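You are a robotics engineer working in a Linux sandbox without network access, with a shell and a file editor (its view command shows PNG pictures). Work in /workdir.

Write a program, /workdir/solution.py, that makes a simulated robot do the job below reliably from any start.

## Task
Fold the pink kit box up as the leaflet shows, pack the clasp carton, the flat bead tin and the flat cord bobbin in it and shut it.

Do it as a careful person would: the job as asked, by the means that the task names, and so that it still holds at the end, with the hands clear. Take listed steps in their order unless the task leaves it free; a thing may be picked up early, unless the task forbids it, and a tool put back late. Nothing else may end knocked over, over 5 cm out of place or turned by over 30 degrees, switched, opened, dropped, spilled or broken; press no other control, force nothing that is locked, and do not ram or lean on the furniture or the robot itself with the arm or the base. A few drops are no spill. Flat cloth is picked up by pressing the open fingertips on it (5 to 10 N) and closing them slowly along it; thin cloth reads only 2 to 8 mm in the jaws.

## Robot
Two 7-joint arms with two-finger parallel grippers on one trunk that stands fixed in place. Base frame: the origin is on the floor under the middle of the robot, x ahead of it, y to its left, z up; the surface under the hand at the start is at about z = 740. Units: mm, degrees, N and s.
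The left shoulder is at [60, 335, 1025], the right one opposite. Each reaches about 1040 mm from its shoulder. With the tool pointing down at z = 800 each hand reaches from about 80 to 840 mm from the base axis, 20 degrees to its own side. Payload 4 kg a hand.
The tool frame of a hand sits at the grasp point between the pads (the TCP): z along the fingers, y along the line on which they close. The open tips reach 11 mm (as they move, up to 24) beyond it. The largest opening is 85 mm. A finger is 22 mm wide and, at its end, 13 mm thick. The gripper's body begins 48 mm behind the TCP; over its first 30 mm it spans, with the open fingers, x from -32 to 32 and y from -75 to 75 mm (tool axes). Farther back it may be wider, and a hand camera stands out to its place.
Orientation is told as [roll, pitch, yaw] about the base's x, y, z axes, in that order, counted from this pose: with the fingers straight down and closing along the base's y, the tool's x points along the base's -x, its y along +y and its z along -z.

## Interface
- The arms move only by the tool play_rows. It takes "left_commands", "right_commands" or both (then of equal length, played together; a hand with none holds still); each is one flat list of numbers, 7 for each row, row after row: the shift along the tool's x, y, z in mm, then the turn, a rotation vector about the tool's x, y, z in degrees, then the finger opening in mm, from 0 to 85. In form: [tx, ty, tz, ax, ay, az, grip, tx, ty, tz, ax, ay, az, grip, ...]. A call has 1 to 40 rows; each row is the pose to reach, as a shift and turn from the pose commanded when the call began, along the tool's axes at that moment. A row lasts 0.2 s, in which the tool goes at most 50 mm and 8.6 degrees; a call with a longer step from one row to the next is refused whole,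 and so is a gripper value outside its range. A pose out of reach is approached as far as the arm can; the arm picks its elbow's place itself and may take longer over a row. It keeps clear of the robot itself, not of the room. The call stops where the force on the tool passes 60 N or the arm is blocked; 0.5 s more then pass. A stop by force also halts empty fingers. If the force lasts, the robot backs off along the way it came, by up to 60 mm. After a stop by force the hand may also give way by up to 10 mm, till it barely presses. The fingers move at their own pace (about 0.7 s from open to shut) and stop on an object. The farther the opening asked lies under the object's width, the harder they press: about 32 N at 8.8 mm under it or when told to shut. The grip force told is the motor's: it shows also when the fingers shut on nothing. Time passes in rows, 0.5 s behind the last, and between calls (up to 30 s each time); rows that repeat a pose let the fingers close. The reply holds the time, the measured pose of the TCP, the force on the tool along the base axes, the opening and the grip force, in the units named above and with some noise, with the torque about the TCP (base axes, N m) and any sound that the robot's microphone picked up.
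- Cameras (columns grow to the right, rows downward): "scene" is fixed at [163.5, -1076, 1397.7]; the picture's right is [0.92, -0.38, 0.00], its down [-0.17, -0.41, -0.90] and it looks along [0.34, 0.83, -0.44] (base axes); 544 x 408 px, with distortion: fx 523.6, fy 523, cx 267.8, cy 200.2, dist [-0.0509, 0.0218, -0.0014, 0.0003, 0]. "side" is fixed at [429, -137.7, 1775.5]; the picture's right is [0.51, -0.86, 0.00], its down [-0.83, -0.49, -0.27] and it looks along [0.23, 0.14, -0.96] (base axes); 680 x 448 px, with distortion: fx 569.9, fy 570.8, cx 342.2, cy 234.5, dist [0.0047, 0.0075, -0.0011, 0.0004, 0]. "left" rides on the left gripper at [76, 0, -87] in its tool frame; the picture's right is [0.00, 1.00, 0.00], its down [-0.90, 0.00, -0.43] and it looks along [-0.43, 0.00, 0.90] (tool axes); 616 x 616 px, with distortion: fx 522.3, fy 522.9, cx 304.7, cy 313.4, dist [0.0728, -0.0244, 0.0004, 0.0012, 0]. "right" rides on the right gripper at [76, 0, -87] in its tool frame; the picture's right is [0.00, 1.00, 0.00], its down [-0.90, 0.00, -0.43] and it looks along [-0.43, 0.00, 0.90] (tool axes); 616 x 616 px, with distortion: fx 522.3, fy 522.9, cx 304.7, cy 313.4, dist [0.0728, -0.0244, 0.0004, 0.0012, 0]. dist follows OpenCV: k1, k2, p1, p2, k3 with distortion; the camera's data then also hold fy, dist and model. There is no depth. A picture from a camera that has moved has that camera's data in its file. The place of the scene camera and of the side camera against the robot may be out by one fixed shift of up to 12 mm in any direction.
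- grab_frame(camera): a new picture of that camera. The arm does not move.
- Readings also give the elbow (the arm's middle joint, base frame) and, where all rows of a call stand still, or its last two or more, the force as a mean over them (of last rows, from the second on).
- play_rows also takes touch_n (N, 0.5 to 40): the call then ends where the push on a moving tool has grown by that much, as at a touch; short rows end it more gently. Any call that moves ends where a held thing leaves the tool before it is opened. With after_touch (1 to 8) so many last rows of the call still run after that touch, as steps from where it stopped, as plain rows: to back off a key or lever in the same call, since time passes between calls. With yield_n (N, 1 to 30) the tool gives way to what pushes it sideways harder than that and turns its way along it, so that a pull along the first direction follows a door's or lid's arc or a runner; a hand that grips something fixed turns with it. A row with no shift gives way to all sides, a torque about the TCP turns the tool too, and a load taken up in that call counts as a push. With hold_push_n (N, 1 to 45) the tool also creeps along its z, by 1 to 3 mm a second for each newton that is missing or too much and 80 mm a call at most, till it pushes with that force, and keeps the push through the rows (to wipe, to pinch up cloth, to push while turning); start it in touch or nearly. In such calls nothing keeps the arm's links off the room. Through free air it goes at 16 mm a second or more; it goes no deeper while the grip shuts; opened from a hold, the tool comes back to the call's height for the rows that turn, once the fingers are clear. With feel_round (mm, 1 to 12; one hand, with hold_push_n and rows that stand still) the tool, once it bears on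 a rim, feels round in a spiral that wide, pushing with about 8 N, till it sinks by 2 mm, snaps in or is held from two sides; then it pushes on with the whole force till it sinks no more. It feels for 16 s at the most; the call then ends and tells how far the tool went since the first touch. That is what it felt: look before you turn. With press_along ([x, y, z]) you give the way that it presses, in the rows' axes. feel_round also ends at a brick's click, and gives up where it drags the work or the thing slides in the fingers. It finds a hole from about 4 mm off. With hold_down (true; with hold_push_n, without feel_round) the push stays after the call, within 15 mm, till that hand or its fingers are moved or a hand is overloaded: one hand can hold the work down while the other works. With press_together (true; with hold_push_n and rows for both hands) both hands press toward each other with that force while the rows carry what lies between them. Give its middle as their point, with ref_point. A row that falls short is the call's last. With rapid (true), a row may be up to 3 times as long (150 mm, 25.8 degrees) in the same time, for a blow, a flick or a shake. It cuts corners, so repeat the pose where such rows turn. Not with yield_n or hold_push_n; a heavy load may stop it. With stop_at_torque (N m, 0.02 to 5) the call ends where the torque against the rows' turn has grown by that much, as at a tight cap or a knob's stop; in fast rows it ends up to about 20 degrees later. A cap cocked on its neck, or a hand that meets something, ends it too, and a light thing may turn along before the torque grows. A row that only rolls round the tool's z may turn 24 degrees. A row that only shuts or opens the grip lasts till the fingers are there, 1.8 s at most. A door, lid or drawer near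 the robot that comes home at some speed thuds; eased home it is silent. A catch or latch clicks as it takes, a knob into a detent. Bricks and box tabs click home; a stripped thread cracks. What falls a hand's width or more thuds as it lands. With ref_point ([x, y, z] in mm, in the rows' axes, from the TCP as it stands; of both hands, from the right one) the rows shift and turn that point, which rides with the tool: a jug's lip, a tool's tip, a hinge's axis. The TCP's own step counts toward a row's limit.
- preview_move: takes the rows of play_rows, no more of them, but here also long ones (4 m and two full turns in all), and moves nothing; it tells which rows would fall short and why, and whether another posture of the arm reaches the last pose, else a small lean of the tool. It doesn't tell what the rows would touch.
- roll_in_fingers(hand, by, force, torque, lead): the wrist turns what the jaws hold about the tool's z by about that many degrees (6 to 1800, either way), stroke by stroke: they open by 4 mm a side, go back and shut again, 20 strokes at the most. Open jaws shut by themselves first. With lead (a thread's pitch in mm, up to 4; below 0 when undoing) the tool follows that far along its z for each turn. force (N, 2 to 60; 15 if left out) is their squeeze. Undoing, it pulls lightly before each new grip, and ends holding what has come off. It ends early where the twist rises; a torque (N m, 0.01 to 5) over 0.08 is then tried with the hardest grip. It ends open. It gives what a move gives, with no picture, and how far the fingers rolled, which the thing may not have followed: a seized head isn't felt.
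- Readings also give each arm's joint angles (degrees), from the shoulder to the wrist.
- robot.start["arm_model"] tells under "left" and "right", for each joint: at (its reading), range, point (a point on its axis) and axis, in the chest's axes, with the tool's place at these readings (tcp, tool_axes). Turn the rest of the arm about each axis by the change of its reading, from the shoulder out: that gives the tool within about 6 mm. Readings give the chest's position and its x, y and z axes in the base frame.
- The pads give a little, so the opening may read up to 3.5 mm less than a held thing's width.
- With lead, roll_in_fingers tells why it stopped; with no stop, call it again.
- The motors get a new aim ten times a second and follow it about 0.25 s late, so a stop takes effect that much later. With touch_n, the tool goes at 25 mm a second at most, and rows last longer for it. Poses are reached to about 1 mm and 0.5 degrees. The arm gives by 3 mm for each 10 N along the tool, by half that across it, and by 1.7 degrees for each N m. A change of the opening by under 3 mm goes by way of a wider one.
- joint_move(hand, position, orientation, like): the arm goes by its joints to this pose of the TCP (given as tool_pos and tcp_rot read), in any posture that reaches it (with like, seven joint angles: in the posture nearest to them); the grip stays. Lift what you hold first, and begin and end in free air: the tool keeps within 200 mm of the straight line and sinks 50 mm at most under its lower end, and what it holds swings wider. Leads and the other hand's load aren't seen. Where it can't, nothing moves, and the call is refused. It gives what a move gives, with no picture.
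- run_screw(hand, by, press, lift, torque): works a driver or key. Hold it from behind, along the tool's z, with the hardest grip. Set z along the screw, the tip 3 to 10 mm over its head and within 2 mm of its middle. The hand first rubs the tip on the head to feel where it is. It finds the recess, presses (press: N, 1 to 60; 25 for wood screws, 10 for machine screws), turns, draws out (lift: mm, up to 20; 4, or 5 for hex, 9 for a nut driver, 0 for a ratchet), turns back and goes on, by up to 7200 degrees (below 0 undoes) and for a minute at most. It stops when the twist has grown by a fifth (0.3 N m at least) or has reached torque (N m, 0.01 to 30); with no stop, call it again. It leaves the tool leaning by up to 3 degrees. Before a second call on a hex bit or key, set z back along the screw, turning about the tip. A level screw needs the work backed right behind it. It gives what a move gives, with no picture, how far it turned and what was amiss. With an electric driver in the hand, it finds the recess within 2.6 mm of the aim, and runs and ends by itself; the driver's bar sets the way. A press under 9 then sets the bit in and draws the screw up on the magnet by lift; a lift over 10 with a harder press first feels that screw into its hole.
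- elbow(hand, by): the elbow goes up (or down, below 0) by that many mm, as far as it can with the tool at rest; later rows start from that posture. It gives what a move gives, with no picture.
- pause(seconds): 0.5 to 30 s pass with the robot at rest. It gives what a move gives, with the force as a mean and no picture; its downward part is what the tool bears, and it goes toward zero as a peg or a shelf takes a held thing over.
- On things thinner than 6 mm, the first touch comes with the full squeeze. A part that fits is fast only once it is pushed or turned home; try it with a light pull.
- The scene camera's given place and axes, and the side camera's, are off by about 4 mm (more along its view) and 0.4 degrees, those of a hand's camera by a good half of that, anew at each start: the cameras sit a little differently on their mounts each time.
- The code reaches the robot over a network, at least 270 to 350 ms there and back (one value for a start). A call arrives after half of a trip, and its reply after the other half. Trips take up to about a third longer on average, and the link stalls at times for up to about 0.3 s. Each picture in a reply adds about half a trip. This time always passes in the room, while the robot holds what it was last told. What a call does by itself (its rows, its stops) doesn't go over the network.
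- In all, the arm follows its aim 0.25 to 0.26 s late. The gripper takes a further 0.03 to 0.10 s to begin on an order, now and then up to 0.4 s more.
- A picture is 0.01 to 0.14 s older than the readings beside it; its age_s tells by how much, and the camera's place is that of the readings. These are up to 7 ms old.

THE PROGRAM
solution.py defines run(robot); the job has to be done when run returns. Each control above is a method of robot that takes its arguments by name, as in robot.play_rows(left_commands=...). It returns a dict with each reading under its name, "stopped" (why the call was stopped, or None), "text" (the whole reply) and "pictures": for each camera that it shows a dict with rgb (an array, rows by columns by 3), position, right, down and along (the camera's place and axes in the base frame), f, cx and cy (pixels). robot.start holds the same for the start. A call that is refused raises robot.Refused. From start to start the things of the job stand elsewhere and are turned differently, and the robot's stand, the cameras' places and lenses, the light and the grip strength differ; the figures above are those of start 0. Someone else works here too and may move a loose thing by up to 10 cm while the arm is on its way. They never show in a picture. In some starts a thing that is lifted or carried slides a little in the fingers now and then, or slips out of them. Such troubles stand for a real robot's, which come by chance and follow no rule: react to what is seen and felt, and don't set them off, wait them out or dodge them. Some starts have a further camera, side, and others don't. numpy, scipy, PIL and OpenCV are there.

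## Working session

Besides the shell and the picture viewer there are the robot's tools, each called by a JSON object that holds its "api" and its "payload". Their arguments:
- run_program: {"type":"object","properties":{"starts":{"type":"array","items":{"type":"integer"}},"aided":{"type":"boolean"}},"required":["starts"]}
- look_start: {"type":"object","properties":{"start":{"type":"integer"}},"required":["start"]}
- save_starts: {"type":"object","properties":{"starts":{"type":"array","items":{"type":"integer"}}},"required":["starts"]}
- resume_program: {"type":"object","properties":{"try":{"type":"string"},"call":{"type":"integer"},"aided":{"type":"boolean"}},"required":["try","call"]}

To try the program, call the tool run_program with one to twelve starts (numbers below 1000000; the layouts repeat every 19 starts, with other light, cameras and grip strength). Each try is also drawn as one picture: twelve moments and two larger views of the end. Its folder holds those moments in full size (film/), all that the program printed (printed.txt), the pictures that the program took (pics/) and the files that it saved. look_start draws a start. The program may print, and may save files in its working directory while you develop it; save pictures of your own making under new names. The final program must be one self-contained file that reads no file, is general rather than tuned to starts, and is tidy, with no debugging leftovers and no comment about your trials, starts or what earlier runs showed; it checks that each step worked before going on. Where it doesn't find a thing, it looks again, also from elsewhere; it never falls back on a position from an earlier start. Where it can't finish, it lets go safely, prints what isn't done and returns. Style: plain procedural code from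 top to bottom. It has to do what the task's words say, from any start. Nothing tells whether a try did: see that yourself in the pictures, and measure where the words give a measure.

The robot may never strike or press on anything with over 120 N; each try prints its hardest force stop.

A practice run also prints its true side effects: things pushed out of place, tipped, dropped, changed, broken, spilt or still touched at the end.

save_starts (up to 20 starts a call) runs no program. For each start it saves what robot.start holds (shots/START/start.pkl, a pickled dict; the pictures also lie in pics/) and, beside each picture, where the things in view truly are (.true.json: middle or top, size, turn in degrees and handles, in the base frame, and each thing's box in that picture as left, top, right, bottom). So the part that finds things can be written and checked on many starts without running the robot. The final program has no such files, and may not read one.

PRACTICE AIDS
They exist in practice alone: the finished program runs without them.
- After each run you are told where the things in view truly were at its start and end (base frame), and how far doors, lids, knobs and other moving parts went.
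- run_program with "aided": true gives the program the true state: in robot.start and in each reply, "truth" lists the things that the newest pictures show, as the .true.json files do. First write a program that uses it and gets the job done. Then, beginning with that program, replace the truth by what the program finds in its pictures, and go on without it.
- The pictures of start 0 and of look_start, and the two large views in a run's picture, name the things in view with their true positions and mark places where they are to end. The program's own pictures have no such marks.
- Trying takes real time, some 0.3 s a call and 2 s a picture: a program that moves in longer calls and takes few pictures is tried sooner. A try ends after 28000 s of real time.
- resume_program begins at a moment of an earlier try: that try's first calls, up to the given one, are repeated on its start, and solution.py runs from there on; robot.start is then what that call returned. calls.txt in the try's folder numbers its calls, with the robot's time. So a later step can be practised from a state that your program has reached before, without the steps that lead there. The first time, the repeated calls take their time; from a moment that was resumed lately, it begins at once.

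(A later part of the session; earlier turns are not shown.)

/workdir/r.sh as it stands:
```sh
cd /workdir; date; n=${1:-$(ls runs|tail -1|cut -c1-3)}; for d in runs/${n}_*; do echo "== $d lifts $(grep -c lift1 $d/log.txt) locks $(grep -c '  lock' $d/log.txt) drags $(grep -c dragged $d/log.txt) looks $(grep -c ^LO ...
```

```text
truly, parts that move: pink kit box right inner wall turns from 90 (shut) to 0 (open) degrees: 0 at the start, 0 to 108.6 on the way, 91.2 at the end; pink kit box right wall top turns from 90 (shut) to 0 (open) degrees: 0 at the start, -1.1 to 96.1 on the way, 88.2 at the end; pink kit box left inner wall turns from 90 (shut) to 0 (open) degrees: 0 at the start, -0.1 to 109.6 on the way, 92.9 at the end; pink kit box left wall top turns from 90 (shut) to 0 (open) degrees: 0 at the start, -1.1 to 96.2 on the way, 86.5 at the end; pink kit box right outer wall turns from 90 (shut) to 0 (open) degrees: -0 at the start, -1 to 90.5 on the way, 89.6 at the end; pink kit box left back ear turns from 90 (shut) to 0 (open) degrees: 0 at the start, -24.2 to 162.1 on the way, 89.5 at the end; pink kit box left outer wall turns from 90 (shut) to 0 (open) degrees: -0 at the start, -1 to 90.5 on the way, 89.6 at the end; pink kit box right front ear turns from 90 (shut) to 0 (open) degrees: -0 at the start, -33.6 to 160.3 on the way, 89.6 at the end
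Done: the box is folded, packed and shut.

start 42: the program ran to its end; ended at 1086 s after 423 calls; force stops 0; side effects: none; picture: runs/048_start42/film.png
truly, at the start (base frame, mm): pink kit box middle [451.0, 53.0, 741.0], turned -82.0 degrees; clasp carton middle [778.0, -283.0, 748.0], turned 3.0 degrees; pink kit box inside top [455.0, 54.0, 743.0], turned -82.0 degrees; flat bead tin middle [603.0, -130.0, 748.0], turned 0.0 degrees; flat cord bobbin middle [659.0, 294.0, 748.0], turned 162.0 degrees; pink kit box left back ear middle [522.0, 178.0, 741.0], turned to 0.0 degrees (shut 90.0, open 0.0); pink kit box left outer wall middle [434.0, 180.0, 741.0], turned to -0.0 degrees (shut 90.0, open 0.0); pink kit box left wall top middle [428.0, 218.0, 741.0], turned to 0.0 degrees (shut 90.0, open 0.0); pink kit box left lid wing middle [610.0, 184.0, 741.0], turned to 0.0 degrees (shut 90.0, open 0.0); pink kit box left inner wall middle [423.0, 255.0, 741.0], turned to 0.0 degrees (shut 90.0, open 0.0); pink kit box back wall middle [539.0, 66.0, 741.0], turned to -0.0 degrees (shut 90.0, open 0.0); pink kit box lid middle [625.0, 78.0, 741.0], turned to -0.0 degrees (shut 90.0, open 0.0); pink kit box left front ear middle [349.0, 154.0, 741.0], turned to -0.0 degrees (shut 90.0, open 0.0); pink kit box front wall middle [364.0, 41.0, 741.0], turned to 0.0 degrees (shut 90.0, open 0.0); pink kit box tuck flap middle [708.0, 90.0, 741.0], turned to -0.0 degrees (shut 90.0, open 0.0); pink kit box right back ear middle [554.0, -47.0, 741.0], turned to 0.0 degrees (shut 90.0, open 0.0)
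truly, at the end (base frame, mm): pink kit box middle [464.0, 21.0, 741.0], turned -87.0 degrees; clasp carton middle [439.0, 21.0, 751.0], turned 93.0 degrees; pink kit box inside top [468.0, 21.0, 743.0], turned -87.0 degrees; flat bead tin middle [494.0, -34.0, 751.0], turned -3.0 degrees; flat cord bobbin middle [487.0, 40.0, 751.0], turned 165.0 degrees; pink kit box right wall top middle [469.0, -69.0, 811.0], turned to 87.0 degrees (shut 90.0, open 0.0); pink kit box left wall top middle [460.0, 111.0, 811.0], turned to 86.0 degrees (shut 90.0, open 0.0); pink kit box right outer wall middle [470.0, -72.0, 776.0], turned to 89.6 degrees (shut 90.0, open 0.0); pink kit box right lid wing middle [471.0, -61.0, 783.0], turned to 89.2 degrees (shut 90.0, open 0.0); pink kit box right front ear middle [436.0, -71.0, 777.0], turned to 89.7 degrees (shut 90.0, open 0.0); pink kit box left outer wall middle [459.0, 115.0, 776.0], turned to 89.6 degrees (shut 90.0, open 0.0); pink kit box left lid wing middle [462.0, 103.0, 783.0], turned to 90.3 degrees (shut 90.0, open 0.0); pink kit box left front ear middle [426.0, 109.0, 777.0], turned to 89.5 degrees (shut 90.0, open 0.0); pink kit box right inner wall middle [469.0, -65.0, 777.0], turned to 92.4 degrees (shut 90.0, open 0.0); pink kit box left inner wall middle [460.0, 107.0, 777.0], turned to 93.4 degrees (shut 90.0, open 0.0); pink kit box right back ear middle [499.0, -67.0, 774.0], turned to 89.5 degrees (shut 90.0, open 0.0)
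truly, parts that move: pink kit box left back ear turns from 90 (shut) to 0 (open) degrees: 0 at the start, -27.8 to 161.4 on the way, 89.5 at the end; pink kit box left outer wall turns from 90 (shut) to 0 (open) degrees: -0 at the start, -1 to 90.5 on the way, 89.6 at the end; pink kit box left wall top turns from 90 (shut) to 0 (open) degrees: 0 at the start, -1.1 to 95.2 on the way, 86 at the end; pink kit box left lid wing turns from 90 (shut) to 0 (open) degrees: 0 at the start, 0 to 164.1 on the way, 90.3 at the end; pink kit box left inner wall turns from 90 (shut) to 0 (open) degrees: 0 at the start, -0.1 to 109.5 on the way, 93.4 at the end; pink kit box back wall turns from 90 (shut) to 0 (open) degrees: -0 at the start, -0 to 148.3 on the way, 91.1 at the end; pink kit box lid turns from 90 (shut) to 0 (open) degrees: -0 at the start, -2.4 to 91.4 on the way, 91.4 at the end; pink kit box left front ear turns from 90 (shut) to 0 (open) degrees: -0 at the start, -28 to 161.4 on the way, 89.5 at the end
Done: the box is folded, packed and shut.

start 43: the program ran to its end; ended at 1089 s after 411 calls; force stops 0; side effects: none; picture: runs/048_start43/film.png
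truly, at the start (base frame, mm): pink kit box middle [481.0, 94.0, 741.0], turned -92.0 degrees; clasp carton middle [715.0, -235.0, 748.0], turned 102.0 degrees; pink kit box inside top [485.0, 93.0, 743.0], turned -92.0 degrees; flat bead tin middle [611.0, -175.0, 748.0], turned 90.0 degrees; flat cord bobbin middle [755.0, 236.0, 748.0], turned -169.0 degrees; pink kit box left inner wall middle [487.0, 297.0, 741.0], turned to 0.0 degrees (shut 90.0, open 0.0); pink kit box left wall top middle [486.0, 259.0, 741.0], turned to 0.0 degrees (shut 90.0, open 0.0); pink kit box left back ear middle [571.0, 205.0, 741.0], turned to 0.0 degrees (shut 90.0, open 0.0); pink kit box left outer wall middle [485.0, 222.0, 741.0], turned to -0.0 degrees (shut 90.0, open 0.0); pink kit box left lid wing middle [659.0, 196.0, 741.0], turned to 0.0 degrees (shut 90.0, open 0.0); pink kit box right inner wall middle [475.0, -109.0, 741.0], turned to 0.0 degrees (shut 90.0, open 0.0); pink kit box left front ear middle [397.0, 210.0, 741.0], turned to -0.0 degrees (shut 90.0, open 0.0); pink kit box right wall top middle [476.0, -72.0, 741.0], turned to 0.0 degrees (shut 90.0, open 0.0); pink kit box back wall middle [570.0, 91.0, 741.0], turned to -0.0 degrees (shut 90.0, open 0.0); pink kit box right outer wall middle [478.0, -34.0, 741.0], turned to -0.0 degrees (shut 90.0, open 0.0); pink kit box right back ear middle [565.0, -23.0, 741.0], turned to 0.0 degrees (shut 90.0, open 0.0)
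truly, at the end (base frame, mm): pink kit box middle [475.0, 25.0, 741.0], turned -89.0 degrees; clasp carton middle [446.0, 25.0, 751.0], turned -89.0 degrees; pink kit box inside top [479.0, 25.0, 743.0], turned -89.0 degrees; flat bead tin middle [504.0, -29.0, 751.0], turned 84.0 degrees; flat cord bobbin middle [502.0, 43.0, 751.0], turned -167.0 degrees; pink kit box right wall top middle [477.0, -65.0, 811.0], turned to 87.6 degrees (shut 90.0, open 0.0); pink kit box left wall top middle [473.0, 115.0, 811.0], turned to 84.9 degrees (shut 90.0, open 0.0); pink kit box right outer wall middle [478.0, -69.0, 776.0], turned to 89.6 degrees (shut 90.0, open 0.0); pink kit box right front ear middle [444.0, -66.0, 777.0], turned to 89.4 degrees (shut 90.0, open 0.0); pink kit box left outer wall middle [473.0, 118.0, 776.0], turned to 89.6 degrees (shut 90.0, open 0.0); pink kit box left front ear middle [439.0, 114.0, 777.0], turned to 89.4 degrees (shut 90.0, open 0.0); pink kit box right lid wing middle [485.0, -56.0, 783.0], turned to 91.7 degrees (shut 90.0, open 0.0); pink kit box right inner wall middle [477.0, -62.0, 777.0], turned to 91.8 degrees (shut 90.0, open 0.0); pink kit box left lid wing middle [481.0, 106.0, 783.0], turned to 93.2 degrees (shut 90.0, open 0.0); pink kit box left inner wall middle [473.0, 111.0, 777.0], turned to 94.4 degrees (shut 90.0, open 0.0); pink kit box right back ear middle [510.0, -65.0, 776.0], turned to 89.4 degrees (shut 90.0, open 0.0)
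truly, parts that move: pink kit box left inner wall turns from 90 (shut) to 0 (open) degrees: 0 at the start, -0.1 to 109.7 on the way, 94.4 at the end; pink kit box left wall top turns from 90 (shut) to 0 (open) degrees: 0 at the start, -1 to 92.4 on the way, 84.9 at the end; pink kit box left back ear turns from 90 (shut) to 0 (open) degrees: 0 at the start, -25.3 to 160.3 on the way, 89.4 at the end; pink kit box left outer wall turns from 90 (shut) to 0 (open) degrees: -0 at the start, -1 to 90.5 on the way, 89.6 at the end; pink kit box left lid wing turns from 90 (shut) to 0 (open) degrees: 0 at the start, 0 to 168.2 on the way, 93.2 at the end; pink kit box right inner wall turns from 90 (shut) to 0 (open) degrees: 0 at the start, 0 to 109.4 on the way, 91.8 at the end; pink kit box left front ear turns from 90 (shut) to 0 (open) degrees: -0 at the start, -28.5 to 162 on the way, 89.4 at the end; pink kit box right wall top turns from 90 (shut) to 0 (open) degrees: 0 at the start, -1.1 to 93.3 on the way, 87.6 at the end
Done: the box is folded, packed and shut.

start 44: the program ran to its end; ended at 1182 s after 459 calls; force stops 2, the hardest at 60 N; side effects: none; picture: runs/048_start44/film.png
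truly, at the start (base frame, mm): pink kit box middle [466.0, -117.0, 741.0], turned -72.0 degrees; clasp carton middle [642.0, -368.0, 748.0], turned -39.0 degrees; pink kit box inside top [470.0, -115.0, 743.0], turned -72.0 degrees; flat bead tin middle [664.0, -226.0, 748.0], turned -46.0 degrees; flat cord bobbin middle [674.0, 368.0, 748.0], turned 26.0 degrees; pink kit box left back ear middle [514.0, 19.0, 741.0], turned to 0.0 degrees (shut 90.0, open 0.0); pink kit box left lid wing middle [600.0, 39.0, 741.0], turned to 0.0 degrees (shut 90.0, open 0.0); pink kit box left inner wall middle [404.0, 77.0, 741.0], turned to 0.0 degrees (shut 90.0, open 0.0); pink kit box right inner wall middle [528.0, -310.0, 741.0], turned to 0.0 degrees (shut 90.0, open 0.0); pink kit box left wall top middle [415.0, 41.0, 741.0], turned to 0.0 degrees (shut 90.0, open 0.0); pink kit box right wall top middle [517.0, -274.0, 741.0], turned to 0.0 degrees (shut 90.0, open 0.0); pink kit box left outer wall middle [427.0, 5.0, 741.0], turned to -0.0 degrees (shut 90.0, open 0.0); pink kit box right outer wall middle [505.0, -238.0, 741.0], turned to -0.0 degrees (shut 90.0, open 0.0); pink kit box right front ear middle [418.0, -252.0, 741.0], turned to -0.0 degrees (shut 90.0, open 0.0); pink kit box right back ear middle [584.0, -198.0, 741.0], turned to 0.0 degrees (shut 90.0, open 0.0); pink kit box lid middle [633.0, -63.0, 741.0], turned to -0.0 degrees (shut 90.0, open 0.0)
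truly, at the end (base frame, mm): pink kit box middle [476.0, 23.0, 741.0], turned -91.0 degrees; clasp carton middle [449.0, 21.0, 751.0], turned 90.0 degrees; pink kit box inside top [480.0, 23.0, 743.0], turned -91.0 degrees; flat bead tin middle [501.0, -32.0, 751.0], turned -56.0 degrees; flat cord bobbin middle [504.0, 41.0, 751.0], turned 26.0 degrees; pink kit box left wall top middle [477.0, 113.0, 811.0], turned to 86.8 degrees (shut 90.0, open 0.0); pink kit box right wall top middle [475.0, -67.0, 811.0], turned to 87.1 degrees (shut 90.0, open 0.0); pink kit box left outer wall middle [477.0, 117.0, 776.0], turned to 89.6 degrees (shut 90.0, open 0.0); pink kit box left front ear middle [443.0, 114.0, 777.0], turned to 89.4 degrees (shut 90.0, open 0.0); pink kit box right outer wall middle [475.0, -70.0, 776.0], turned to 89.6 degrees (shut 90.0, open 0.0); pink kit box right front ear middle [441.0, -67.0, 777.0], turned to 89.4 degrees (shut 90.0, open 0.0); pink kit box right lid wing middle [481.0, -59.0, 783.0], turned to 90.5 degrees (shut 90.0, open 0.0); pink kit box left lid wing middle [483.0, 103.0, 783.0], turned to 93.7 degrees (shut 90.0, open 0.0); pink kit box left inner wall middle [477.0, 110.0, 777.0], turned to 92.6 degrees (shut 90.0, open 0.0); pink kit box right inner wall middle [475.0, -63.0, 777.0], turned to 92.2 degrees (shut 90.0, open 0.0); pink kit box left back ear middle [508.0, 113.0, 775.0], turned to 89.5 degrees (shut 90.0, open 0.0)
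truly, parts that move: pink kit box left back ear turns from 90 (shut) to 0 (open) degrees: 0 at the start, -24.5 to 161.1 on the way, 89.5 at the end; pink kit box left lid wing turns from 90 (shut) to 0 (open) degrees: 0 at the start, 0 to 169.9 on the way, 93.7 at the end; pink kit box left inner wall turns from 90 (shut) to 0 (open) degrees: 0 at the start, -0.1 to 102.5 on the way, 92.6 at the end; pink kit box right inner wall turns from 90 (shut) to 0 (open) degrees: 0 at the start, 0 to 109.5 on the way, 92.2 at the end; pink kit box left wall top turns from 90 (shut) to 0 (open) degrees: 0 at the start, -1.1 to 89.3 on the way, 86.8 at the end; pink kit box right wall top turns from 90 (shut) to 0 (open) degrees: 0 at the start, -1.1 to 89.6 on the way, 87.1 at the end; pink kit box left outer wall turns from 90 (shut) to 0 (open) degrees: -0 at the start, -1 to 91.1 on the way, 89.6 at the end; pink kit box right outer wall turns from 90 (shut) to 0 (open) degrees: -0 at the start, -1 to 91.3 on the way, 89.6 at the end
Backing out: stopped in row 4 (right hand): the force on the tool passed its limit at 60 N (the readings are from after the stop); the commanded pose is now the measured one
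Backing out: stopped in row 4 (right hand): the force on the tool passed its limit at 60 N (the readings are from after the stop); the commanded pose is now the measured one
Done: the box is folded, packed and shut.

start 48: the program ran to its end; ended at 1089 s after 426 calls; force stops 0; side effects: none; picture: runs/048_start48/film.png
truly, at the start (base frame, mm): pink kit box middle [467.0, -32.0, 741.0], turned -80.0 degrees; clasp carton middle [636.0, -222.0, 748.0], turned 5.0 degrees; pink kit box inside top [471.0, -32.0, 743.0], turned -80.0 degrees; flat bead tin middle [599.0, -291.0, 748.0], turned 12.0 degrees; flat cord bobbin middle [584.0, 289.0, 748.0], turned -66.0 degrees; pink kit box right inner wall middle [503.0, -232.0, 741.0], turned to 0.0 degrees (shut 90.0, open 0.0); pink kit box right wall top middle [496.0, -196.0, 741.0], turned to 0.0 degrees (shut 90.0, open 0.0); pink kit box right outer wall middle [489.0, -158.0, 741.0], turned to -0.0 degrees (shut 90.0, open 0.0); pink kit box right front ear middle [401.0, -160.0, 741.0], turned to -0.0 degrees (shut 90.0, open 0.0); pink kit box left wall top middle [437.0, 131.0, 741.0], turned to 0.0 degrees (shut 90.0, open 0.0); pink kit box left outer wall middle [444.0, 94.0, 741.0], turned to -0.0 degrees (shut 90.0, open 0.0); pink kit box right back ear middle [573.0, -129.0, 741.0], turned to 0.0 degrees (shut 90.0, open 0.0); pink kit box left inner wall middle [431.0, 167.0, 741.0], turned to 0.0 degrees (shut 90.0, open 0.0); pink kit box left back ear middle [532.0, 95.0, 741.0], turned to 0.0 degrees (shut 90.0, open 0.0); pink kit box left front ear middle [361.0, 64.0, 741.0], turned to -0.0 degrees (shut 90.0, open 0.0); pink kit box front wall middle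 [380.0, -48.0, 741.0], turned to 0.0 degrees (shut 90.0, open 0.0)
truly, at the end (base frame, mm): pink kit box middle [473.0, 21.0, 741.0], turned -87.0 degrees; clasp carton middle [443.0, 17.0, 751.0], turned -87.0 degrees; pink kit box inside top [477.0, 21.0, 743.0], turned -87.0 degrees; flat bead tin middle [502.0, -33.0, 751.0], turned 11.0 degrees; flat cord bobbin middle [496.0, 35.0, 751.0], turned -67.0 degrees; pink kit box right wall top middle [478.0, -70.0, 811.0], turned to 90.1 degrees (shut 90.0, open 0.0); pink kit box left wall top middle [468.0, 111.0, 811.0], turned to 82.5 degrees (shut 90.0, open 0.0); pink kit box right outer wall middle [478.0, -73.0, 776.0], turned to 89.6 degrees (shut 90.0, open 0.0); pink kit box left outer wall middle [468.0, 114.0, 776.0], turned to 89.6 degrees (shut 90.0, open 0.0); pink kit box right front ear middle [444.0, -71.0, 777.0], turned to 89.7 degrees (shut 90.0, open 0.0); pink kit box right lid wing middle [480.0, -60.0, 783.0], turned to 91.8 degrees (shut 90.0, open 0.0); pink kit box left front ear middle [435.0, 109.0, 777.0], turned to 89.5 degrees (shut 90.0, open 0.0); pink kit box left lid wing middle [472.0, 102.0, 783.0], turned to 92.0 degrees (shut 90.0, open 0.0); pink kit box left inner wall middle [469.0, 107.0, 777.0], turned to 96.8 degrees (shut 90.0, open 0.0); pink kit box right inner wall middle [477.0, -66.0, 777.0], turned to 89.3 degrees (shut 90.0, open 0.0); pink kit box right back ear middle [507.0, -68.0, 775.0], turned to 89.5 degrees (shut 90.0, open 0.0)
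truly, parts that move: pink kit box right inner wall turns from 90 (shut) to 0 (open) degrees: 0 at the start, 0 to 108.9 on the way, 89.3 at the end; pink kit box right wall top turns from 90 (shut) to 0 (open) degrees: 0 at the start, -1 to 93.2 on the way, 90.1 at the end; pink kit box right outer wall turns from 90 (shut) to 0 (open) degrees: -0 at the start, -1 to 90.8 on the way, 89.6 at the end; pink kit box right front ear turns from 90 (shut) to 0 (open) degrees: -0 at the start, -27.9 to 162.4 on the way, 89.7 at the end; pink kit box left wall top turns from 90 (shut) to 0 (open) degrees: 0 at the start, -1.1 to 93.2 on the way, 82.5 at the end; pink kit box left outer wall turns from 90 (shut) to 0 (open) degrees: -0 at the start, -0.9 to 90.6 on the way, 89.6 at the end; pink kit box right back ear turns from 90 (shut) to 0 (open) degrees: 0 at the start, -25.4 to 160.7 on the way, 89.5 at the end; pink kit box left inner wall turns from 90 (shut) to 0 (open) degrees: 0 at the start, 0 to 109.2 on the way, 96.8 at the end
Done: the box is folded, packed and shut.

start 49: the program ran to its end; ended at 1206 s after 458 calls; force stops 0; side effects: none; picture: runs/048_start49/film.png
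truly, at the start (base frame, mm): pink kit box middle [526.0, -34.0, 741.0], turned -85.0 degrees; clasp carton middle [757.0, -361.0, 748.0], turned -117.0 degrees; pink kit box inside top [530.0, -34.0, 743.0], turned -85.0 degrees; flat bead tin middle [673.0, -277.0, 748.0], turned -118.0 degrees; flat cord bobbin middle [698.0, 255.0, 748.0], turned -175.0 degrees; pink kit box left wall top middle [512.0, 131.0, 741.0], turned to -0.0 degrees (shut 90.0, open 0.0); pink kit box left inner wall middle [508.0, 168.0, 741.0], turned to 0.0 degrees (shut 90.0, open 0.0); pink kit box right inner wall middle [545.0, -236.0, 742.0], turned to -0.0 degrees (shut 90.0, open 0.0); pink kit box left outer wall middle [515.0, 93.0, 741.0], turned to -0.0 degrees (shut 90.0, open 0.0); pink kit box right wall top middle [541.0, -199.0, 742.0], turned to -0.0 degrees (shut 90.0, open 0.0); pink kit box left back ear middle [603.0, 87.0, 741.0], turned to 0.0 degrees (shut 90.0, open 0.0); pink kit box left front ear middle [429.0, 72.0, 741.0], turned to -0.0 degrees (shut 90.0, open 0.0); pink kit box right front ear middle [450.0, -155.0, 741.0], turned to 0.0 degrees (shut 90.0, open 0.0); pink kit box right outer wall middle [538.0, -162.0, 742.0], turned to 0.0 degrees (shut 90.0, open 0.0); pink kit box left lid wing middle [691.0, 89.0, 741.0], turned to 0.0 degrees (shut 90.0, open 0.0); pink kit box back wall middle [615.0, -26.0, 741.0], turned to -0.0 degrees (shut 90.0, open 0.0)
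truly, at the end (base frame, mm): pink kit box middle [476.0, 20.0, 741.0], turned -90.0 degrees; clasp carton middle [449.0, 20.0, 751.0], turned -90.0 degrees; pink kit box inside top [480.0, 20.0, 743.0], turned -90.0 degrees; flat bead tin middle [503.0, -34.0, 751.0], turned -112.0 degrees; flat cord bobbin middle [503.0, 36.0, 751.0], turned -174.0 degrees; pink kit box right wall top middle [476.0, -70.0, 811.0], turned to 88.2 degrees (shut 90.0, open 0.0); pink kit box left wall top middle [477.0, 110.0, 811.0], turned to 86.4 degrees (shut 90.0, open 0.0); pink kit box right outer wall middle [476.0, -74.0, 776.0], turned to 89.6 degrees (shut 90.0, open 0.0); pink kit box right front ear middle [442.0, -70.0, 777.0], turned to 89.8 degrees (shut 90.0, open 0.0); pink kit box right lid wing middle [477.0, -61.0, 783.0], turned to 91.4 degrees (shut 90.0, open 0.0); pink kit box left outer wall middle [477.0, 113.0, 776.0], turned to 89.6 degrees (shut 90.0, open 0.0); pink kit box right inner wall middle [476.0, -66.0, 777.0], turned to 91.2 degrees (shut 90.0, open 0.0); pink kit box left front ear middle [443.0, 110.0, 777.0], turned to 89.4 degrees (shut 90.0, open 0.0); pink kit box left lid wing middle [479.0, 101.0, 783.0], turned to 92.2 degrees (shut 90.0, open 0.0); pink kit box left inner wall middle [477.0, 106.0, 777.0], turned to 93.0 degrees (shut 90.0, open 0.0); pink kit box right back ear middle [505.0, -70.0, 774.0], turned to 89.5 degrees (shut 90.0, open 0.0)
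truly, parts that move: pink kit box left wall top turns from 90 (shut) to 0 (open) degrees: -0 at the start, -1 to 91.2 on the way, 86.4 at the end; pink kit box left inner wall turns from 90 (shut) to 0 (open) degrees: 0 at the start, -0.1 to 105.6 on the way, 93 at the end; pink kit box right inner wall turns from 90 (shut) to 0 (open) degrees: -0 at the start, -0 to 109.7 on the way, 91.2 at the end; pink kit box left outer wall turns from 90 (shut) to 0 (open) degrees: -0 at the start, -1 to 90.8 on the way, 89.6 at the end; pink kit box right wall top turns from 90 (shut) to 0 (open) degrees: -0 at the start, -1.1 to 91.7 on the way, 88.2 at the end; pink kit box left back ear turns from 90 (shut) to 0 (open) degrees: 0 at the start, -25.1 to 162.8 on the way, 89.5 at the end; pink kit box left front ear turns from 90 (shut) to 0 (open) degrees: -0 at the start, -27.9 to 161.2 on the way, 89.4 at the end; pink kit box right front ear turns from 90 (shut) to 0 (open) degrees: 0 at the start, -27.9 to 163.4 on the way, 89.8 at the end
Backing out: the edge of the card slid off the finger
Done: the box is folded, packed and shut.

start 51: the program ran to its end; ended at 1028 s after 401 calls; force stops 0; side effects: none; picture: runs/048_start51/film.png
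truly, at the start (base frame, mm): pink kit box middle [500.0, 36.0, 741.0], turned -86.0 degrees; clasp carton middle [645.0, -313.0, 748.0], turned -121.0 degrees; pink kit box inside top [504.0, 36.0, 743.0], turned -86.0 degrees; flat bead tin middle [766.0, -217.0, 748.0], turned -59.0 degrees; flat cord bobbin middle [590.0, 268.0, 748.0], turned -104.0 degrees; pink kit box left front ear middle [405.0, 144.0, 741.0], turned to -0.0 degrees (shut 90.0, open 0.0); pink kit box right inner wall middle [513.0, -166.0, 741.0], turned to 0.0 degrees (shut 90.0, open 0.0); pink kit box left outer wall middle [491.0, 164.0, 741.0], turned to -0.0 degrees (shut 90.0, open 0.0); pink kit box right wall top middle [510.0, -129.0, 741.0], turned to 0.0 degrees (shut 90.0, open 0.0); pink kit box left wall top middle [489.0, 202.0, 741.0], turned to 0.0 degrees (shut 90.0, open 0.0); pink kit box front wall middle [412.0, 30.0, 741.0], turned to 0.0 degrees (shut 90.0, open 0.0); pink kit box right outer wall middle [508.0, -92.0, 741.0], turned to -0.0 degrees (shut 90.0, open 0.0); pink kit box left inner wall middle [486.0, 239.0, 741.0], turned to 0.0 degrees (shut 90.0, open 0.0); pink kit box left back ear middle [579.0, 155.0, 741.0], turned to 0.0 degrees (shut 90.0, open 0.0); pink kit box right front ear middle [420.0, -83.0, 741.0], turned to -0.0 degrees (shut 90.0, open 0.0); pink kit box right back ear middle [594.0, -72.0, 741.0], turned to 0.0 degrees (shut 90.0, open 0.0)
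truly, at the end (base frame, mm): pink kit box middle [477.0, 20.0, 741.0], turned -90.0 degrees; clasp carton middle [450.0, 19.0, 751.0], turned -89.0 degrees; pink kit box inside top [481.0, 20.0, 743.0], turned -90.0 degrees; flat bead tin middle [503.0, -35.0, 751.0], turned -58.0 degrees; flat cord bobbin middle [501.0, 36.0, 751.0], turned -104.0 degrees; pink kit box left wall top middle [476.0, 110.0, 811.0], turned to 87.6 degrees (shut 90.0, open 0.0); pink kit box right wall top middle [477.0, -71.0, 811.0], turned to 89.1 degrees (shut 90.0, open 0.0); pink kit box left outer wall middle [476.0, 113.0, 776.0], turned to 89.6 degrees (shut 90.0, open 0.0); pink kit box left front ear middle [443.0, 110.0, 777.0], turned to 89.4 degrees (shut 90.0, open 0.0); pink kit box right outer wall middle [477.0, -74.0, 776.0], turned to 89.6 degrees (shut 90.0, open 0.0); pink kit box left lid wing middle [479.0, 101.0, 783.0], turned to 91.7 degrees (shut 90.0, open 0.0); pink kit box right front ear middle [444.0, -71.0, 777.0], turned to 89.8 degrees (shut 90.0, open 0.0); pink kit box right lid wing middle [480.0, -62.0, 783.0], turned to 90.6 degrees (shut 90.0, open 0.0); pink kit box left inner wall middle [476.0, 106.0, 777.0], turned to 91.8 degrees (shut 90.0, open 0.0); pink kit box right inner wall middle [477.0, -67.0, 777.0], turned to 90.3 degrees (shut 90.0, open 0.0); pink kit box left back ear middle [506.0, 110.0, 774.0], turned to 89.5 degrees (shut 90.0, open 0.0)
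truly, parts that move: pink kit box left front ear turns from 90 (shut) to 0 (open) degrees: -0 at the start, -29.3 to 162.5 on the way, 89.4 at the end; pink kit box right inner wall turns from 90 (shut) to 0 (open) degrees: 0 at the start, 0 to 108.7 on the way, 90.3 at the end; pink kit box left outer wall turns from 90 (shut) to 0 (open) degrees: -0 at the start, -1 to 90.8 on the way, 89.6 at the end; pink kit box right wall top turns from 90 (shut) to 0 (open) degrees: 0 at the start, -1.1 to 92.7 on the way, 89.1 at the end; pink kit box left wall top turns from 90 (shut) to 0 (open) degrees: 0 at the start, -1.1 to 92.7 on the way, 87.6 at the end; pink kit box front wall turns from 90 (shut) to 0 (open) degrees: 0 at the start, 0 to 147.6 on the way, 84.2 at the end; pink kit box right outer wall turns from 90 (shut) to 0 (open) degrees: -0 at the start, -0.9 to 90.7 on the way, 89.6 at the end; pink kit box left inner wall turns from 90 (shut) to 0 (open) degrees: 0 at the start, -0.1 to 110.9 on the way, 91.8 at the end
Done: the box is folded, packed and shut.

start 54: the program ran to its end; ended at 1133 s after 430 calls; force stops 0; side effects: none; picture: runs/048_start54/film.png
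truly, at the start (base frame, mm): pink kit box middle [500.0, -37.0, 741.0], turned -99.0 degrees; clasp carton middle [594.0, -298.0, 748.0], turned 12.0 degrees; pink kit box inside top [504.0, -38.0, 743.0], turned -99.0 degrees; flat bead tin middle [768.0, -211.0, 748.0], turned 147.0 degrees; flat cord bobbin middle [697.0, 232.0, 748.0], turned -42.0 degrees; pink kit box right inner wall middle [469.0, -238.0, 741.0], turned to 0.0 degrees (shut 90.0, open 0.0); pink kit box right wall top middle [475.0, -201.0, 741.0], turned to 0.0 degrees (shut 90.0, open 0.0); pink kit box right outer wall middle [480.0, -164.0, 741.0], turned to -0.0 degrees (shut 90.0, open 0.0); pink kit box right back ear middle [569.0, -163.0, 741.0], turned to 0.0 degrees (shut 90.0, open 0.0); pink kit box left inner wall middle [531.0, 164.0, 741.0], turned to 0.0 degrees (shut 90.0, open 0.0); pink kit box right front ear middle [397.0, -137.0, 741.0], turned to -0.0 degrees (shut 90.0, open 0.0); pink kit box left wall top middle [525.0, 127.0, 741.0], turned to 0.0 degrees (shut 90.0, open 0.0); pink kit box left outer wall middle [519.0, 89.0, 741.0], turned to -0.0 degrees (shut 90.0, open 0.0); pink kit box left front ear middle [431.0, 89.0, 741.0], turned to -0.0 degrees (shut 90.0, open 0.0); pink kit box right lid wing middle [657.0, -170.0, 741.0], turned to 0.0 degrees (shut 90.0, open 0.0); pink kit box left back ear middle [603.0, 62.0, 741.0], turned to 0.0 degrees (shut 90.0, open 0.0)
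truly, at the end (base frame, mm): pink kit box middle [477.0, 25.0, 741.0], turned -90.0 degrees; clasp carton middle [450.0, 25.0, 751.0], turned 90.0 degrees; pink kit box inside top [481.0, 25.0, 743.0], turned -90.0 degrees; flat bead tin middle [502.0, -30.0, 751.0], turned 142.0 degrees; flat cord bobbin middle [502.0, 43.0, 751.0], turned -43.0 degrees; pink kit box right wall top middle [476.0, -65.0, 811.0], turned to 89.6 degrees (shut 90.0, open 0.0); pink kit box left wall top middle [477.0, 115.0, 811.0], turned to 86.5 degrees (shut 90.0, open 0.0); pink kit box right outer wall middle [476.0, -69.0, 776.0], turned to 89.6 degrees (shut 90.0, open 0.0); pink kit box right front ear middle [443.0, -65.0, 777.0], turned to 89.6 degrees (shut 90.0, open 0.0); pink kit box left outer wall middle [477.0, 118.0, 776.0], turned to 89.6 degrees (shut 90.0, open 0.0); pink kit box right lid wing middle [483.0, -57.0, 783.0], turned to 90.6 degrees (shut 90.0, open 0.0); pink kit box left front ear middle [444.0, 115.0, 777.0], turned to 89.4 degrees (shut 90.0, open 0.0); pink kit box left lid wing middle [484.0, 107.0, 783.0], turned to 90.0 degrees (shut 90.0, open 0.0); pink kit box right inner wall middle [476.0, -62.0, 777.0], turned to 89.8 degrees (shut 90.0, open 0.0); pink kit box left inner wall middle [477.0, 111.0, 777.0], turned to 92.9 degrees (shut 90.0, open 0.0); pink kit box right back ear middle [508.0, -65.0, 776.0], turned to 89.5 degrees (shut 90.0, open 0.0)
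truly, parts that move: pink kit box right inner wall turns from 90 (shut) to 0 (open) degrees: 0 at the start, 0 to 109.6 on the way, 89.8 at the end; pink kit box right wall top turns from 90 (shut) to 0 (open) degrees: 0 at the start, -1.1 to 92.6 on the way, 89.6 at the end; pink kit box right outer wall turns from 90 (shut) to 0 (open) degrees: -0 at the start, -1 to 90.7 on the way, 89.6 at the end; pink kit box right back ear turns from 90 (shut) to 0 (open) degrees: 0 at the start, -25 to 164.3 on the way, 89.5 at the end; pink kit box left inner wall turns from 90 (shut) to 0 (open) degrees: 0 at the start, -0.1 to 109.7 on the way, 92.9 at the end; pink kit box right front ear turns from 90 (shut) to 0 (open) degrees: -0 at the start, -27.9 to 164.6 on the way, 89.6 at the end; pink kit box left wall top turns from 90 (shut) to 0 (open) degrees: 0 at the start, -1 to 92.2 on the way, 86.5 at the end; pink kit box left outer wall turns from 90 (shut) to 0 (open) degrees: -0 at the start, -1 to 90.5 on the way, 89.6 at the end
Done: the box is folded, packed and shut.
```

```bash
cd /workdir && cp solution.py dev/sol_048.py; sh r.sh 048 9; grep -h "^END" runs/048*/log.txt | cut -c1-70
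```

```text
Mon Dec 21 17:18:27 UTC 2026
== runs/048_start39 lifts 4 locks 4 drags 2 looks 22 unw 0
LOOK front #89 t197 n637 s0.74 [477.  22. -91.] err [ 0.  -1.2  0.5] f=92/85 MISMATCH
LOOK back #114 t266 n601 s0.71 [475.  21. -90.] err [ 0.9 -0.8  0.1] f=92/85 b=38/38 MISMATCH
LOOK back #134 t328 n541 s0.65 [475.  21. -90.] err [ 0.2 -0.7  0.1] f=92/80 b=85/86 MISMATCH
LOOK rfe/rbe #187 t484 n638 s0.82 [473.  22. -90.] err [ 0.7 -1.  -0.1] t=9/1 rfe=90/90 rbe=92/92 MISMATCH
LOOK row #211 t553 n622 s0.81 [473.  22. -90.] err [ 0.9 -0.9 -0.1] t=10/1 row=45/45 MISMATCH
LOOK low #235 t623 n607 s0.79 [474.  22. -90.] err [-0.2 -0.7 -0. ] t=11/1 low=44/44 MISMATCH
LOOK lwt/rwt #260 t704 n339 s0.79 [475.  22. -90.] err [ 0.9 -1.1  0.4] t=10/1 lwt=59/87 rwt=60/88 MISMATCH
LOOK  #278 t749 n85 s0.77 [475.  22. -90.] err [ 1.9 -1.   0.4] t=10/1 MISMATCH
LOOK  #299 t790 n95 s0.77 [475.  19. -90.] err [ 1.7 -0.1  0.2] t=9/1 MISMATCH
== runs/048_start42 lifts 4 locks 7 drags 1 looks 19 unw 0
LOOK front #88 t195 n646 s0.74 [470.  20. -88.] err [-0.4  0.6 -0.7] f=92/84 MISMATCH
LOOK back #112 t261 n602 s0.68 [469.  20. -88.] err [-0.   0.8 -0.2] f=92/84 b=40/40 MISMATCH
LOOK back #131 t322 n597 s0.70 [468.  20. -88.] err [0.3 0.7 0.1] f=92/82 b=85/86 t=10/1 MISMATCH
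LOOK lfe/lbe #158 t403 n608 s0.80 [467.  20. -88.] err [0.2 0.6 0.1] t=8/1 lfe=90/91 lbe=90/90 MISMATCH
LOOK rfe/rbe #185 t482 n653 s0.82 [467.  20. -88.] err [-0.2  0.5  0.2] t=9/1 rfe=91/92 rbe=91/92 MISMATCH
LOOK row #210 t552 n620 s0.80 [467.  20. -88.] err [-0.5  0.2 -0. ] t=7/1 row=44/45 MISMATCH
LOOK low #235 t620 n596 s0.78 [467.  20. -88.] err [-0.7  0.6 -0. ] t=8/1 low=45/45 MISMATCH
LOOK lwt/rwt #263 t701 n351 s0.81 [467.  19. -88.] err [-0.1  0.5 -0.1] t=7/1 lwt=59/86 rwt=60/87 MISMATCH
LOOK  #281 t738 n79 s0.78 [467.  19. -88.] err [1.6 0.3 0.1] t=8/1 MISMATCH
== runs/048_start43 lifts 5 locks 2 drags 1 looks 19 unw 0
LOOK front #78 t177 n644 s0.73 [476.  25. -89.] err [-0.8  1.  -0. ] f=92/84 MISMATCH
LOOK back #108 t260 n623 s0.67 [476.  25. -88.] err [-0.8  1.1 -0.7] f=92/84 b=38/38 MISMATCH
LOOK back #126 t320 n565 s0.55 [476.  25. -88.] err [-1.1  1.2 -0.7] f=92/79 b=85/86 MISMATCH
LOOK rfe/rbe #179 t479 n623 s0.83 [475.  25. -89.] err [-1.4  0.8  0.1] t=8/1 rfe=92/91 rbe=93/93 MISMATCH
LOOK row #204 t548 n603 s0.79 [475.  25. -89.] err [-1.5  0.8  0.1] t=7/1 row=44/44 MISMATCH
LOOK low #230 t622 n586 s0.79 [475.  25. -89.] err [-1.3  0.9  0.2] t=8/1 low=45/45 MISMATCH
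LOOK lwt/rwt #253 t693 n314 s0.80 [475.  25. -89.] err [-0.8  0.6 -0.1] t=9/1 lwt=60/85 rwt=59/88 MISMATCH
END #411 t1089 x=475 y=25 y=-89 f=84 b=85 lid=96 t=82 lfe=89 lbe=89 low=90 lwt=85 liw=94 lw=93 rfe=89 rbe=89 row=90 rwt=88 riw=92 rw=92
== runs/048_start44 lifts 4 locks 4 drags 2 looks 22 unw 0
    !! stopped in row 4 (right hand): the force on the tool passed its limit at 60 N (the readings are from after the stop); the commanded pose is now the measured one
PRINT Backing out: stopped in row 4 (right hand): the force on the tool passed its limit at 60 N (the readings are from after the stop); the commanded pose is now the mea
    !! stopped in row 4 (right hand): the force on the tool passed its limit at 60 N (the readings are from after the stop); the commanded pose is now the measured one
PRINT Backing out: stopped in row 4 (right hand): the force on the tool passed its limit at 60 N (the readings are from after the stop); the commanded pose is now the mea
LOOK front #130 t292 n648 s0.70 [479.  22. -91.] err [-0.5  0.2 -0.1] f=92/84 MISMATCH
LOOK back #155 t360 n599 s0.68 [478.  23. -91.] err [-0.4 -0.3  0.3] f=92/84 b=40/40 MISMATCH
LOOK back #174 t420 n609 s0.67 [477.  22. -91.] err [ 0.1 -0.2  0.3] f=92/84 b=85/84 MISMATCH
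END #459 t1182 x=476 y=23 y=-91 f=84 b=88 lid=95 t=85 lfe=89 lbe=90 low=90 lwt=87 liw=93 lw=94 rfe=89 rbe=90 row=90 rwt=87 riw=92 rw=90
== runs/048_start46 lifts 12 locks 4 drags 3 looks 23 unw 0
PRINT Backing out: the edge of the card slid off the finger
PRINT Backing out: the edge of the card slid off the finger
LOOK front #174 t386 n643 s0.73 [478.  20. -92.] err [-0.4 -0.3  0.6] f=92/84 MISMATCH
LOOK back #202 t461 n605 s0.70 [477.  21. -91.] err [-0.2 -0.1  0.5] f=92/84 b=40/40 MISMATCH
LOOK back #221 t520 n607 s0.69 [477.  21. -91.] err [-0.5 -0.4  0.5] f=92/83 b=85/85 MISMATCH
END #509 t1282 x=476 y=22 y=-91 f=84 b=89 lid=94 t=86 lfe=89 lbe=90 low=90 lwt=84 liw=95 lw=92 rfe=90 rbe=90 row=90 rwt=87 riw=93 rw=92
== runs/048_start48 lifts 4 locks 4 drags 1 looks 19 unw 0
LOOK front #99 t215 n643 s0.73 [481.  20. -89.] err [-0.  -0.7  0.3] f=92/84 MISMATCH
LOOK back #122 t280 n606 s0.71 [480.  21. -88.] err [ 0.3 -1.  -0.2] f=92/84 b=41/40 MISMATCH
LOOK back #141 t340 n600 s0.68 [480.  21. -88.] err [ 0.2 -0.9 -0.2] f=92/84 b=85/85 MISMATCH
LOOK  #285 t739 n102 s0.74 [482.  20. -88.] err [ 0.7 -0.9  0.3] t=7/1 MISMATCH
LOOK  #306 t779 n101 s0.72 [482.  17. -88.] err [ 1.1 -0.2  0.2] t=7/1 MISMATCH
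END #426 t1088 x=473 y=21 y=-87 f=84 b=90 lid=92 t=87 lfe=90 lbe=90 low=90 lwt=82 liw=97 lw=92 rfe=90 rbe=90 row=90 rwt=90 riw=89 rw=92
== runs/048_start49 lifts 8 locks 4 drags 3 looks 22 unw 0
PRINT Backing out: the edge of the card slid off the finger
LOOK front #124 t284 n640 s0.74 [480.  19. -91.] err [-0.8  1.3 -0.5] f=92/84 MISMATCH
LOOK back #148 t351 n600 s0.70 [480.  20. -91.] err [-1.   0.3 -0.2] f=92/84 b=40/41 MISMATCH
LOOK back #166 t412 n604 s0.69 [479.  19. -91.] err [-0.5  1.1 -0.1] f=92/84 b=85/85 MISMATCH
END #458 t1206 x=476 y=20 y=-90 f=84 b=91 lid=91 t=88 lfe=89 lbe=90 low=90 lwt=86 liw=93 lw=92 rfe=90 rbe=90 row=90 rwt=88 riw=91 rw=91
== runs/048_start50 lifts 5 locks 7 drags 2 looks 20 unw 0
LOOK front #80 t187 n647 s0.74 [475.  21. -91.] err [-0.3  0.8 -0.3] f=92/84 MISMATCH
LOOK back #112 t268 n608 s0.72 [474.  22. -90.] err [-0.3  0.1 -0.5] f=92/84 b=38/38 MISMATCH
LOOK back #131 t329 n553 s0.59 [473.  21. -90.] err [-0.4  1.2 -0.7] f=92/79 b=86/85 MISMATCH
LOOK rfe/rbe #184 t488 n623 s0.85 [471.  20. -91.] err [-0.5  0.7 -0. ] t=9/1 rfe=91/91 rbe=92/92 MISMATCH
LOOK row #209 t558 n610 s0.86 [471.  20. -91.] err [-0.7  0.4 -0.2] t=11/1 row=46/46 MISMATCH
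LOOK low #234 t627 n614 s0.84 [471.  20. -91.] err [-0.8  0.5 -0.1] t=11/1 low=45/46 MISMATCH
LOOK lwt/rwt #263 t709 n314 s0.78 [472.  21. -91.] err [-0.6 -0.  -0.4] t=11/1 lwt=59/88 rwt=61/88 MISMATCH
LOOK  #281 t748 n91 s0.77 [472.  21. -91.] err [ 1.7 -0.5  0.1] t=9/1 MISMATCH
LOOK  #320 t824 n87 s0.80 [474.  21. -91.] err [ 0.8 -0.1 -0. ] t=8/1 MISMATCH
== runs/048_start51 lifts 4 locks 2 drags 2 looks 20 unw 0
LOOK front #78 t170 n647 s0.73 [477.  23. -90.] err [ 0.3 -0.9 -0.1] f=92/84 MISMATCH
LOOK back #103 t236 n612 s0.70 [477.  24. -90.] err [-0.2 -1.4  0.3] f=92/84 b=40/40 MISMATCH
LOOK back #121 t292 n610 s0.69 [476.  23. -90.] err [ 0.5 -0.9  0.2] f=92/84 b=85/85 MISMATCH
LOOK lfe/lbe #146 t365 n621 s0.78 [476.  23. -90.] err [-0.1 -0.5  0.1] t=8/1 lfe=91/91 lbe=91/91 MISMATCH
LOOK rfe/rbe #172 t441 n648 s0.83 [475.  23. -90.] err [ 0.4 -0.9  0.2] t=8/1 rfe=92/93 rbe=90/90 MISMATCH
LOOK row #196 t509 n634 s0.83 [475.  23. -90.] err [ 0.5 -0.8  0.1] t=8/1 row=45/45 MISMATCH
LOOK low #221 t578 n608 s0.82 [475.  23. -90.] err [ 0.7 -0.5  0.3] t=8/1 low=46/46 MISMATCH
LOOK lwt/rwt #244 t644 n331 s0.81 [476.  22. -90.] err [ 0.6 -0.4  0.7] t=8/1 lwt=59/88 rwt=60/89 MISMATCH
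LOOK  #262 t682 n114 s0.75 [476.  22. -90.] err [ 1.5 -0.8  0.7] t=10/1 MISMATCH
== runs/048_start54 lifts 5 locks 4 drags 2 looks 20 unw 0
LOOK front #91 t204 n637 s0.75 [479.  20. -91.] err [-0.7  1.  -0.5] f=92/84 MISMATCH
LOOK back #122 t286 n602 s0.71 [477.  21. -91.] err [0.  0.8 0.3] f=92/84 b=39/39 MISMATCH
LOOK back #142 t346 n534 s0.63 [477.  21. -91.] err [-0.   0.8  0.2] f=92/78 b=86/86 MISMATCH
LOOK lfe/lbe #169 t425 n555 s0.83 [477.  21. -91.] err [-0.7  0.7  0.1] t=7/1 lfe=91/91 lbe=90/90 MISMATCH
LOOK rfe/rbe #195 t506 n617 s0.86 [476.  21. -91.] err [-0.1  0.5 -0.1] t=9/1 rfe=94/94 rbe=92/92 MISMATCH
LOOK row #219 t578 n607 s0.82 [476.  20. -91.] err [-0.1  1.3 -0. ] t=11/1 row=46/46 MISMATCH
LOOK low #244 t650 n594 s0.80 [476.  21. -91.] err [-0.1  0.9  0.2] t=13/1 low=46/46 MISMATCH
LOOK lwt/rwt #269 t727 n353 s0.75 [478.  22. -91.] err [-0.1  0.8  0.1] t=14/1 lwt=60/87 rwt=59/90 MISMATCH
LOOK  #287 t767 n97 s0.77 [478.  22. -91.] err [0.7 0.6 0.3] t=12/1 MISMATCH
END #469 t1253 x=478 y=22 y=-89 f=84 b=91 lid=92 t=88 lfe=89 lbe=90 lo
END #423 t1085 x=464 y=21 y=-87 f=85 b=91 lid=91 t=88 lfe=90 lbe=90 lo
END #411 t1089 x=475 y=25 y=-89 f=84 b=85 lid=96 t=82 lfe=89 lbe=89 lo
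END #459 t1182 x=476 y=23 y=-91 f=84 b=88 lid=95 t=85 lfe=89 lbe=90 lo
END #509 t1282 x=476 y=22 y=-91 f=84 b=89 lid=94 t=86 lfe=89 lbe=90 lo
END #426 t1088 x=473 y=21 y=-87 f=84 b=90 lid=92 t=87 lfe=90 lbe=90 lo
END #458 t1206 x=476 y=20 y=-90 f=84 b=91 lid=91 t=88 lfe=89 lbe=90 lo
END #424 t1102 x=471 y=21 y=-90 f=84 b=87 lid=96 t=83 lfe=89 lbe=90 lo
END #401 t1028 x=477 y=20 y=-90 f=84 b=90 lid=92 t=87 lfe=89 lbe=90 lo
END #430 t1132 x=477 y=25 y=-90 f=84 b=85 lid=95 t=84 lfe=89 lbe=90 lo
```

```bash
cd /workdir && grep -B8 -A3 "BLOCKED" runs/048_start44/log.txt | grep -v "   J" | cut -c1-190
```

```text
    hold [ 0.9  1.9 26.4]
    hold [-0.1  4.  28.9]
  F held #70 t137 | l [  39.1 -141.8    5.3] F[-1  0  0] | r [11.5 41.1  2.2] F[ 0  4 29] g85.8 |  box [-1  0  2] 0 t0
    tip #71 t138 | l [  40.2 -138.9   -0.2] F[ 0 -1  0] |  box [-1  0  2] 0 t0
    feel 2.0 #72 t140 | l [  40.5 -135.8   -1.2] F[-1 -6  2] |  box [-1  0  2] 0 t0
    push 5.9 #73 t141 | l [  40.5 -135.8   -1.1] F[ -1 -14   4] |  box [-1  0  2] 0 t0
    !! stopped in row 4 (right hand): the force on the tool passed its limit at 60 N (the readings are from after the stop); the commanded pose is now the measured one
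PRINT Backing out: stopped in row 4 (right hand): the force on the tool passed its limit at 60 N (the readings are from after the stop); the commanded pose is now the measured one
  BLOCKED #74 t143 | l [  42.4 -132.7    1.8] F[ 0 -1  0] | r [11.2 41.2  3.2] F[0 0 3] g85.4 |  box [-1  1  1] 0 t0
LOOK front #84 t170 n686 s0.88 [477.  22. -90.] err [-0.3 -0.2 -0.3] f=0/1 
--
    hold [ 1.4  0.6 25.9]
    hold [ 0.5  3.7 29.2]
  F held #91 t189 | l [  41.4 -141.3    2.9] F[0 1 0] | r [12.6 40.7  2.3] F[ 0  4 29] g85.4 |  box [0 0 2] 0 t0
    tip #92 t190 | l [  41.3 -138.9   -2.5] F[0 1 0] |  box [0 0 2] 0 t0
    feel 2.0 #93 t192 | l [  41.5 -137.9   -1.5] F[-2 -7  1] |  box [0 0 2] 0 t0
    push 5.4 #94 t193 | l [  41.5 -137.9   -1.5] F[ -1 -14   0] |  box [0 0 2] 0 t0
    !! stopped in row 4 (right hand): the force on the tool passed its limit at 60 N (the readings are from after the stop); the commanded pose is now the measured one
PRINT Backing out: stopped in row 4 (right hand): the force on the tool passed its limit at 60 N (the readings are from after the stop); the commanded pose is now the measured one
  BLOCKED #95 t195 | l [  42.6 -132.5    3.9] F[0 0 0] | r [12.6 41.   3.5] F[0 0 1] g84.9 |  box [0 1 1] -1 t0
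LOOK front #105 t222 n684 s0.87 [478.  22. -91.] err [ 0.2 -0.4  0.5] f=1/1 
```

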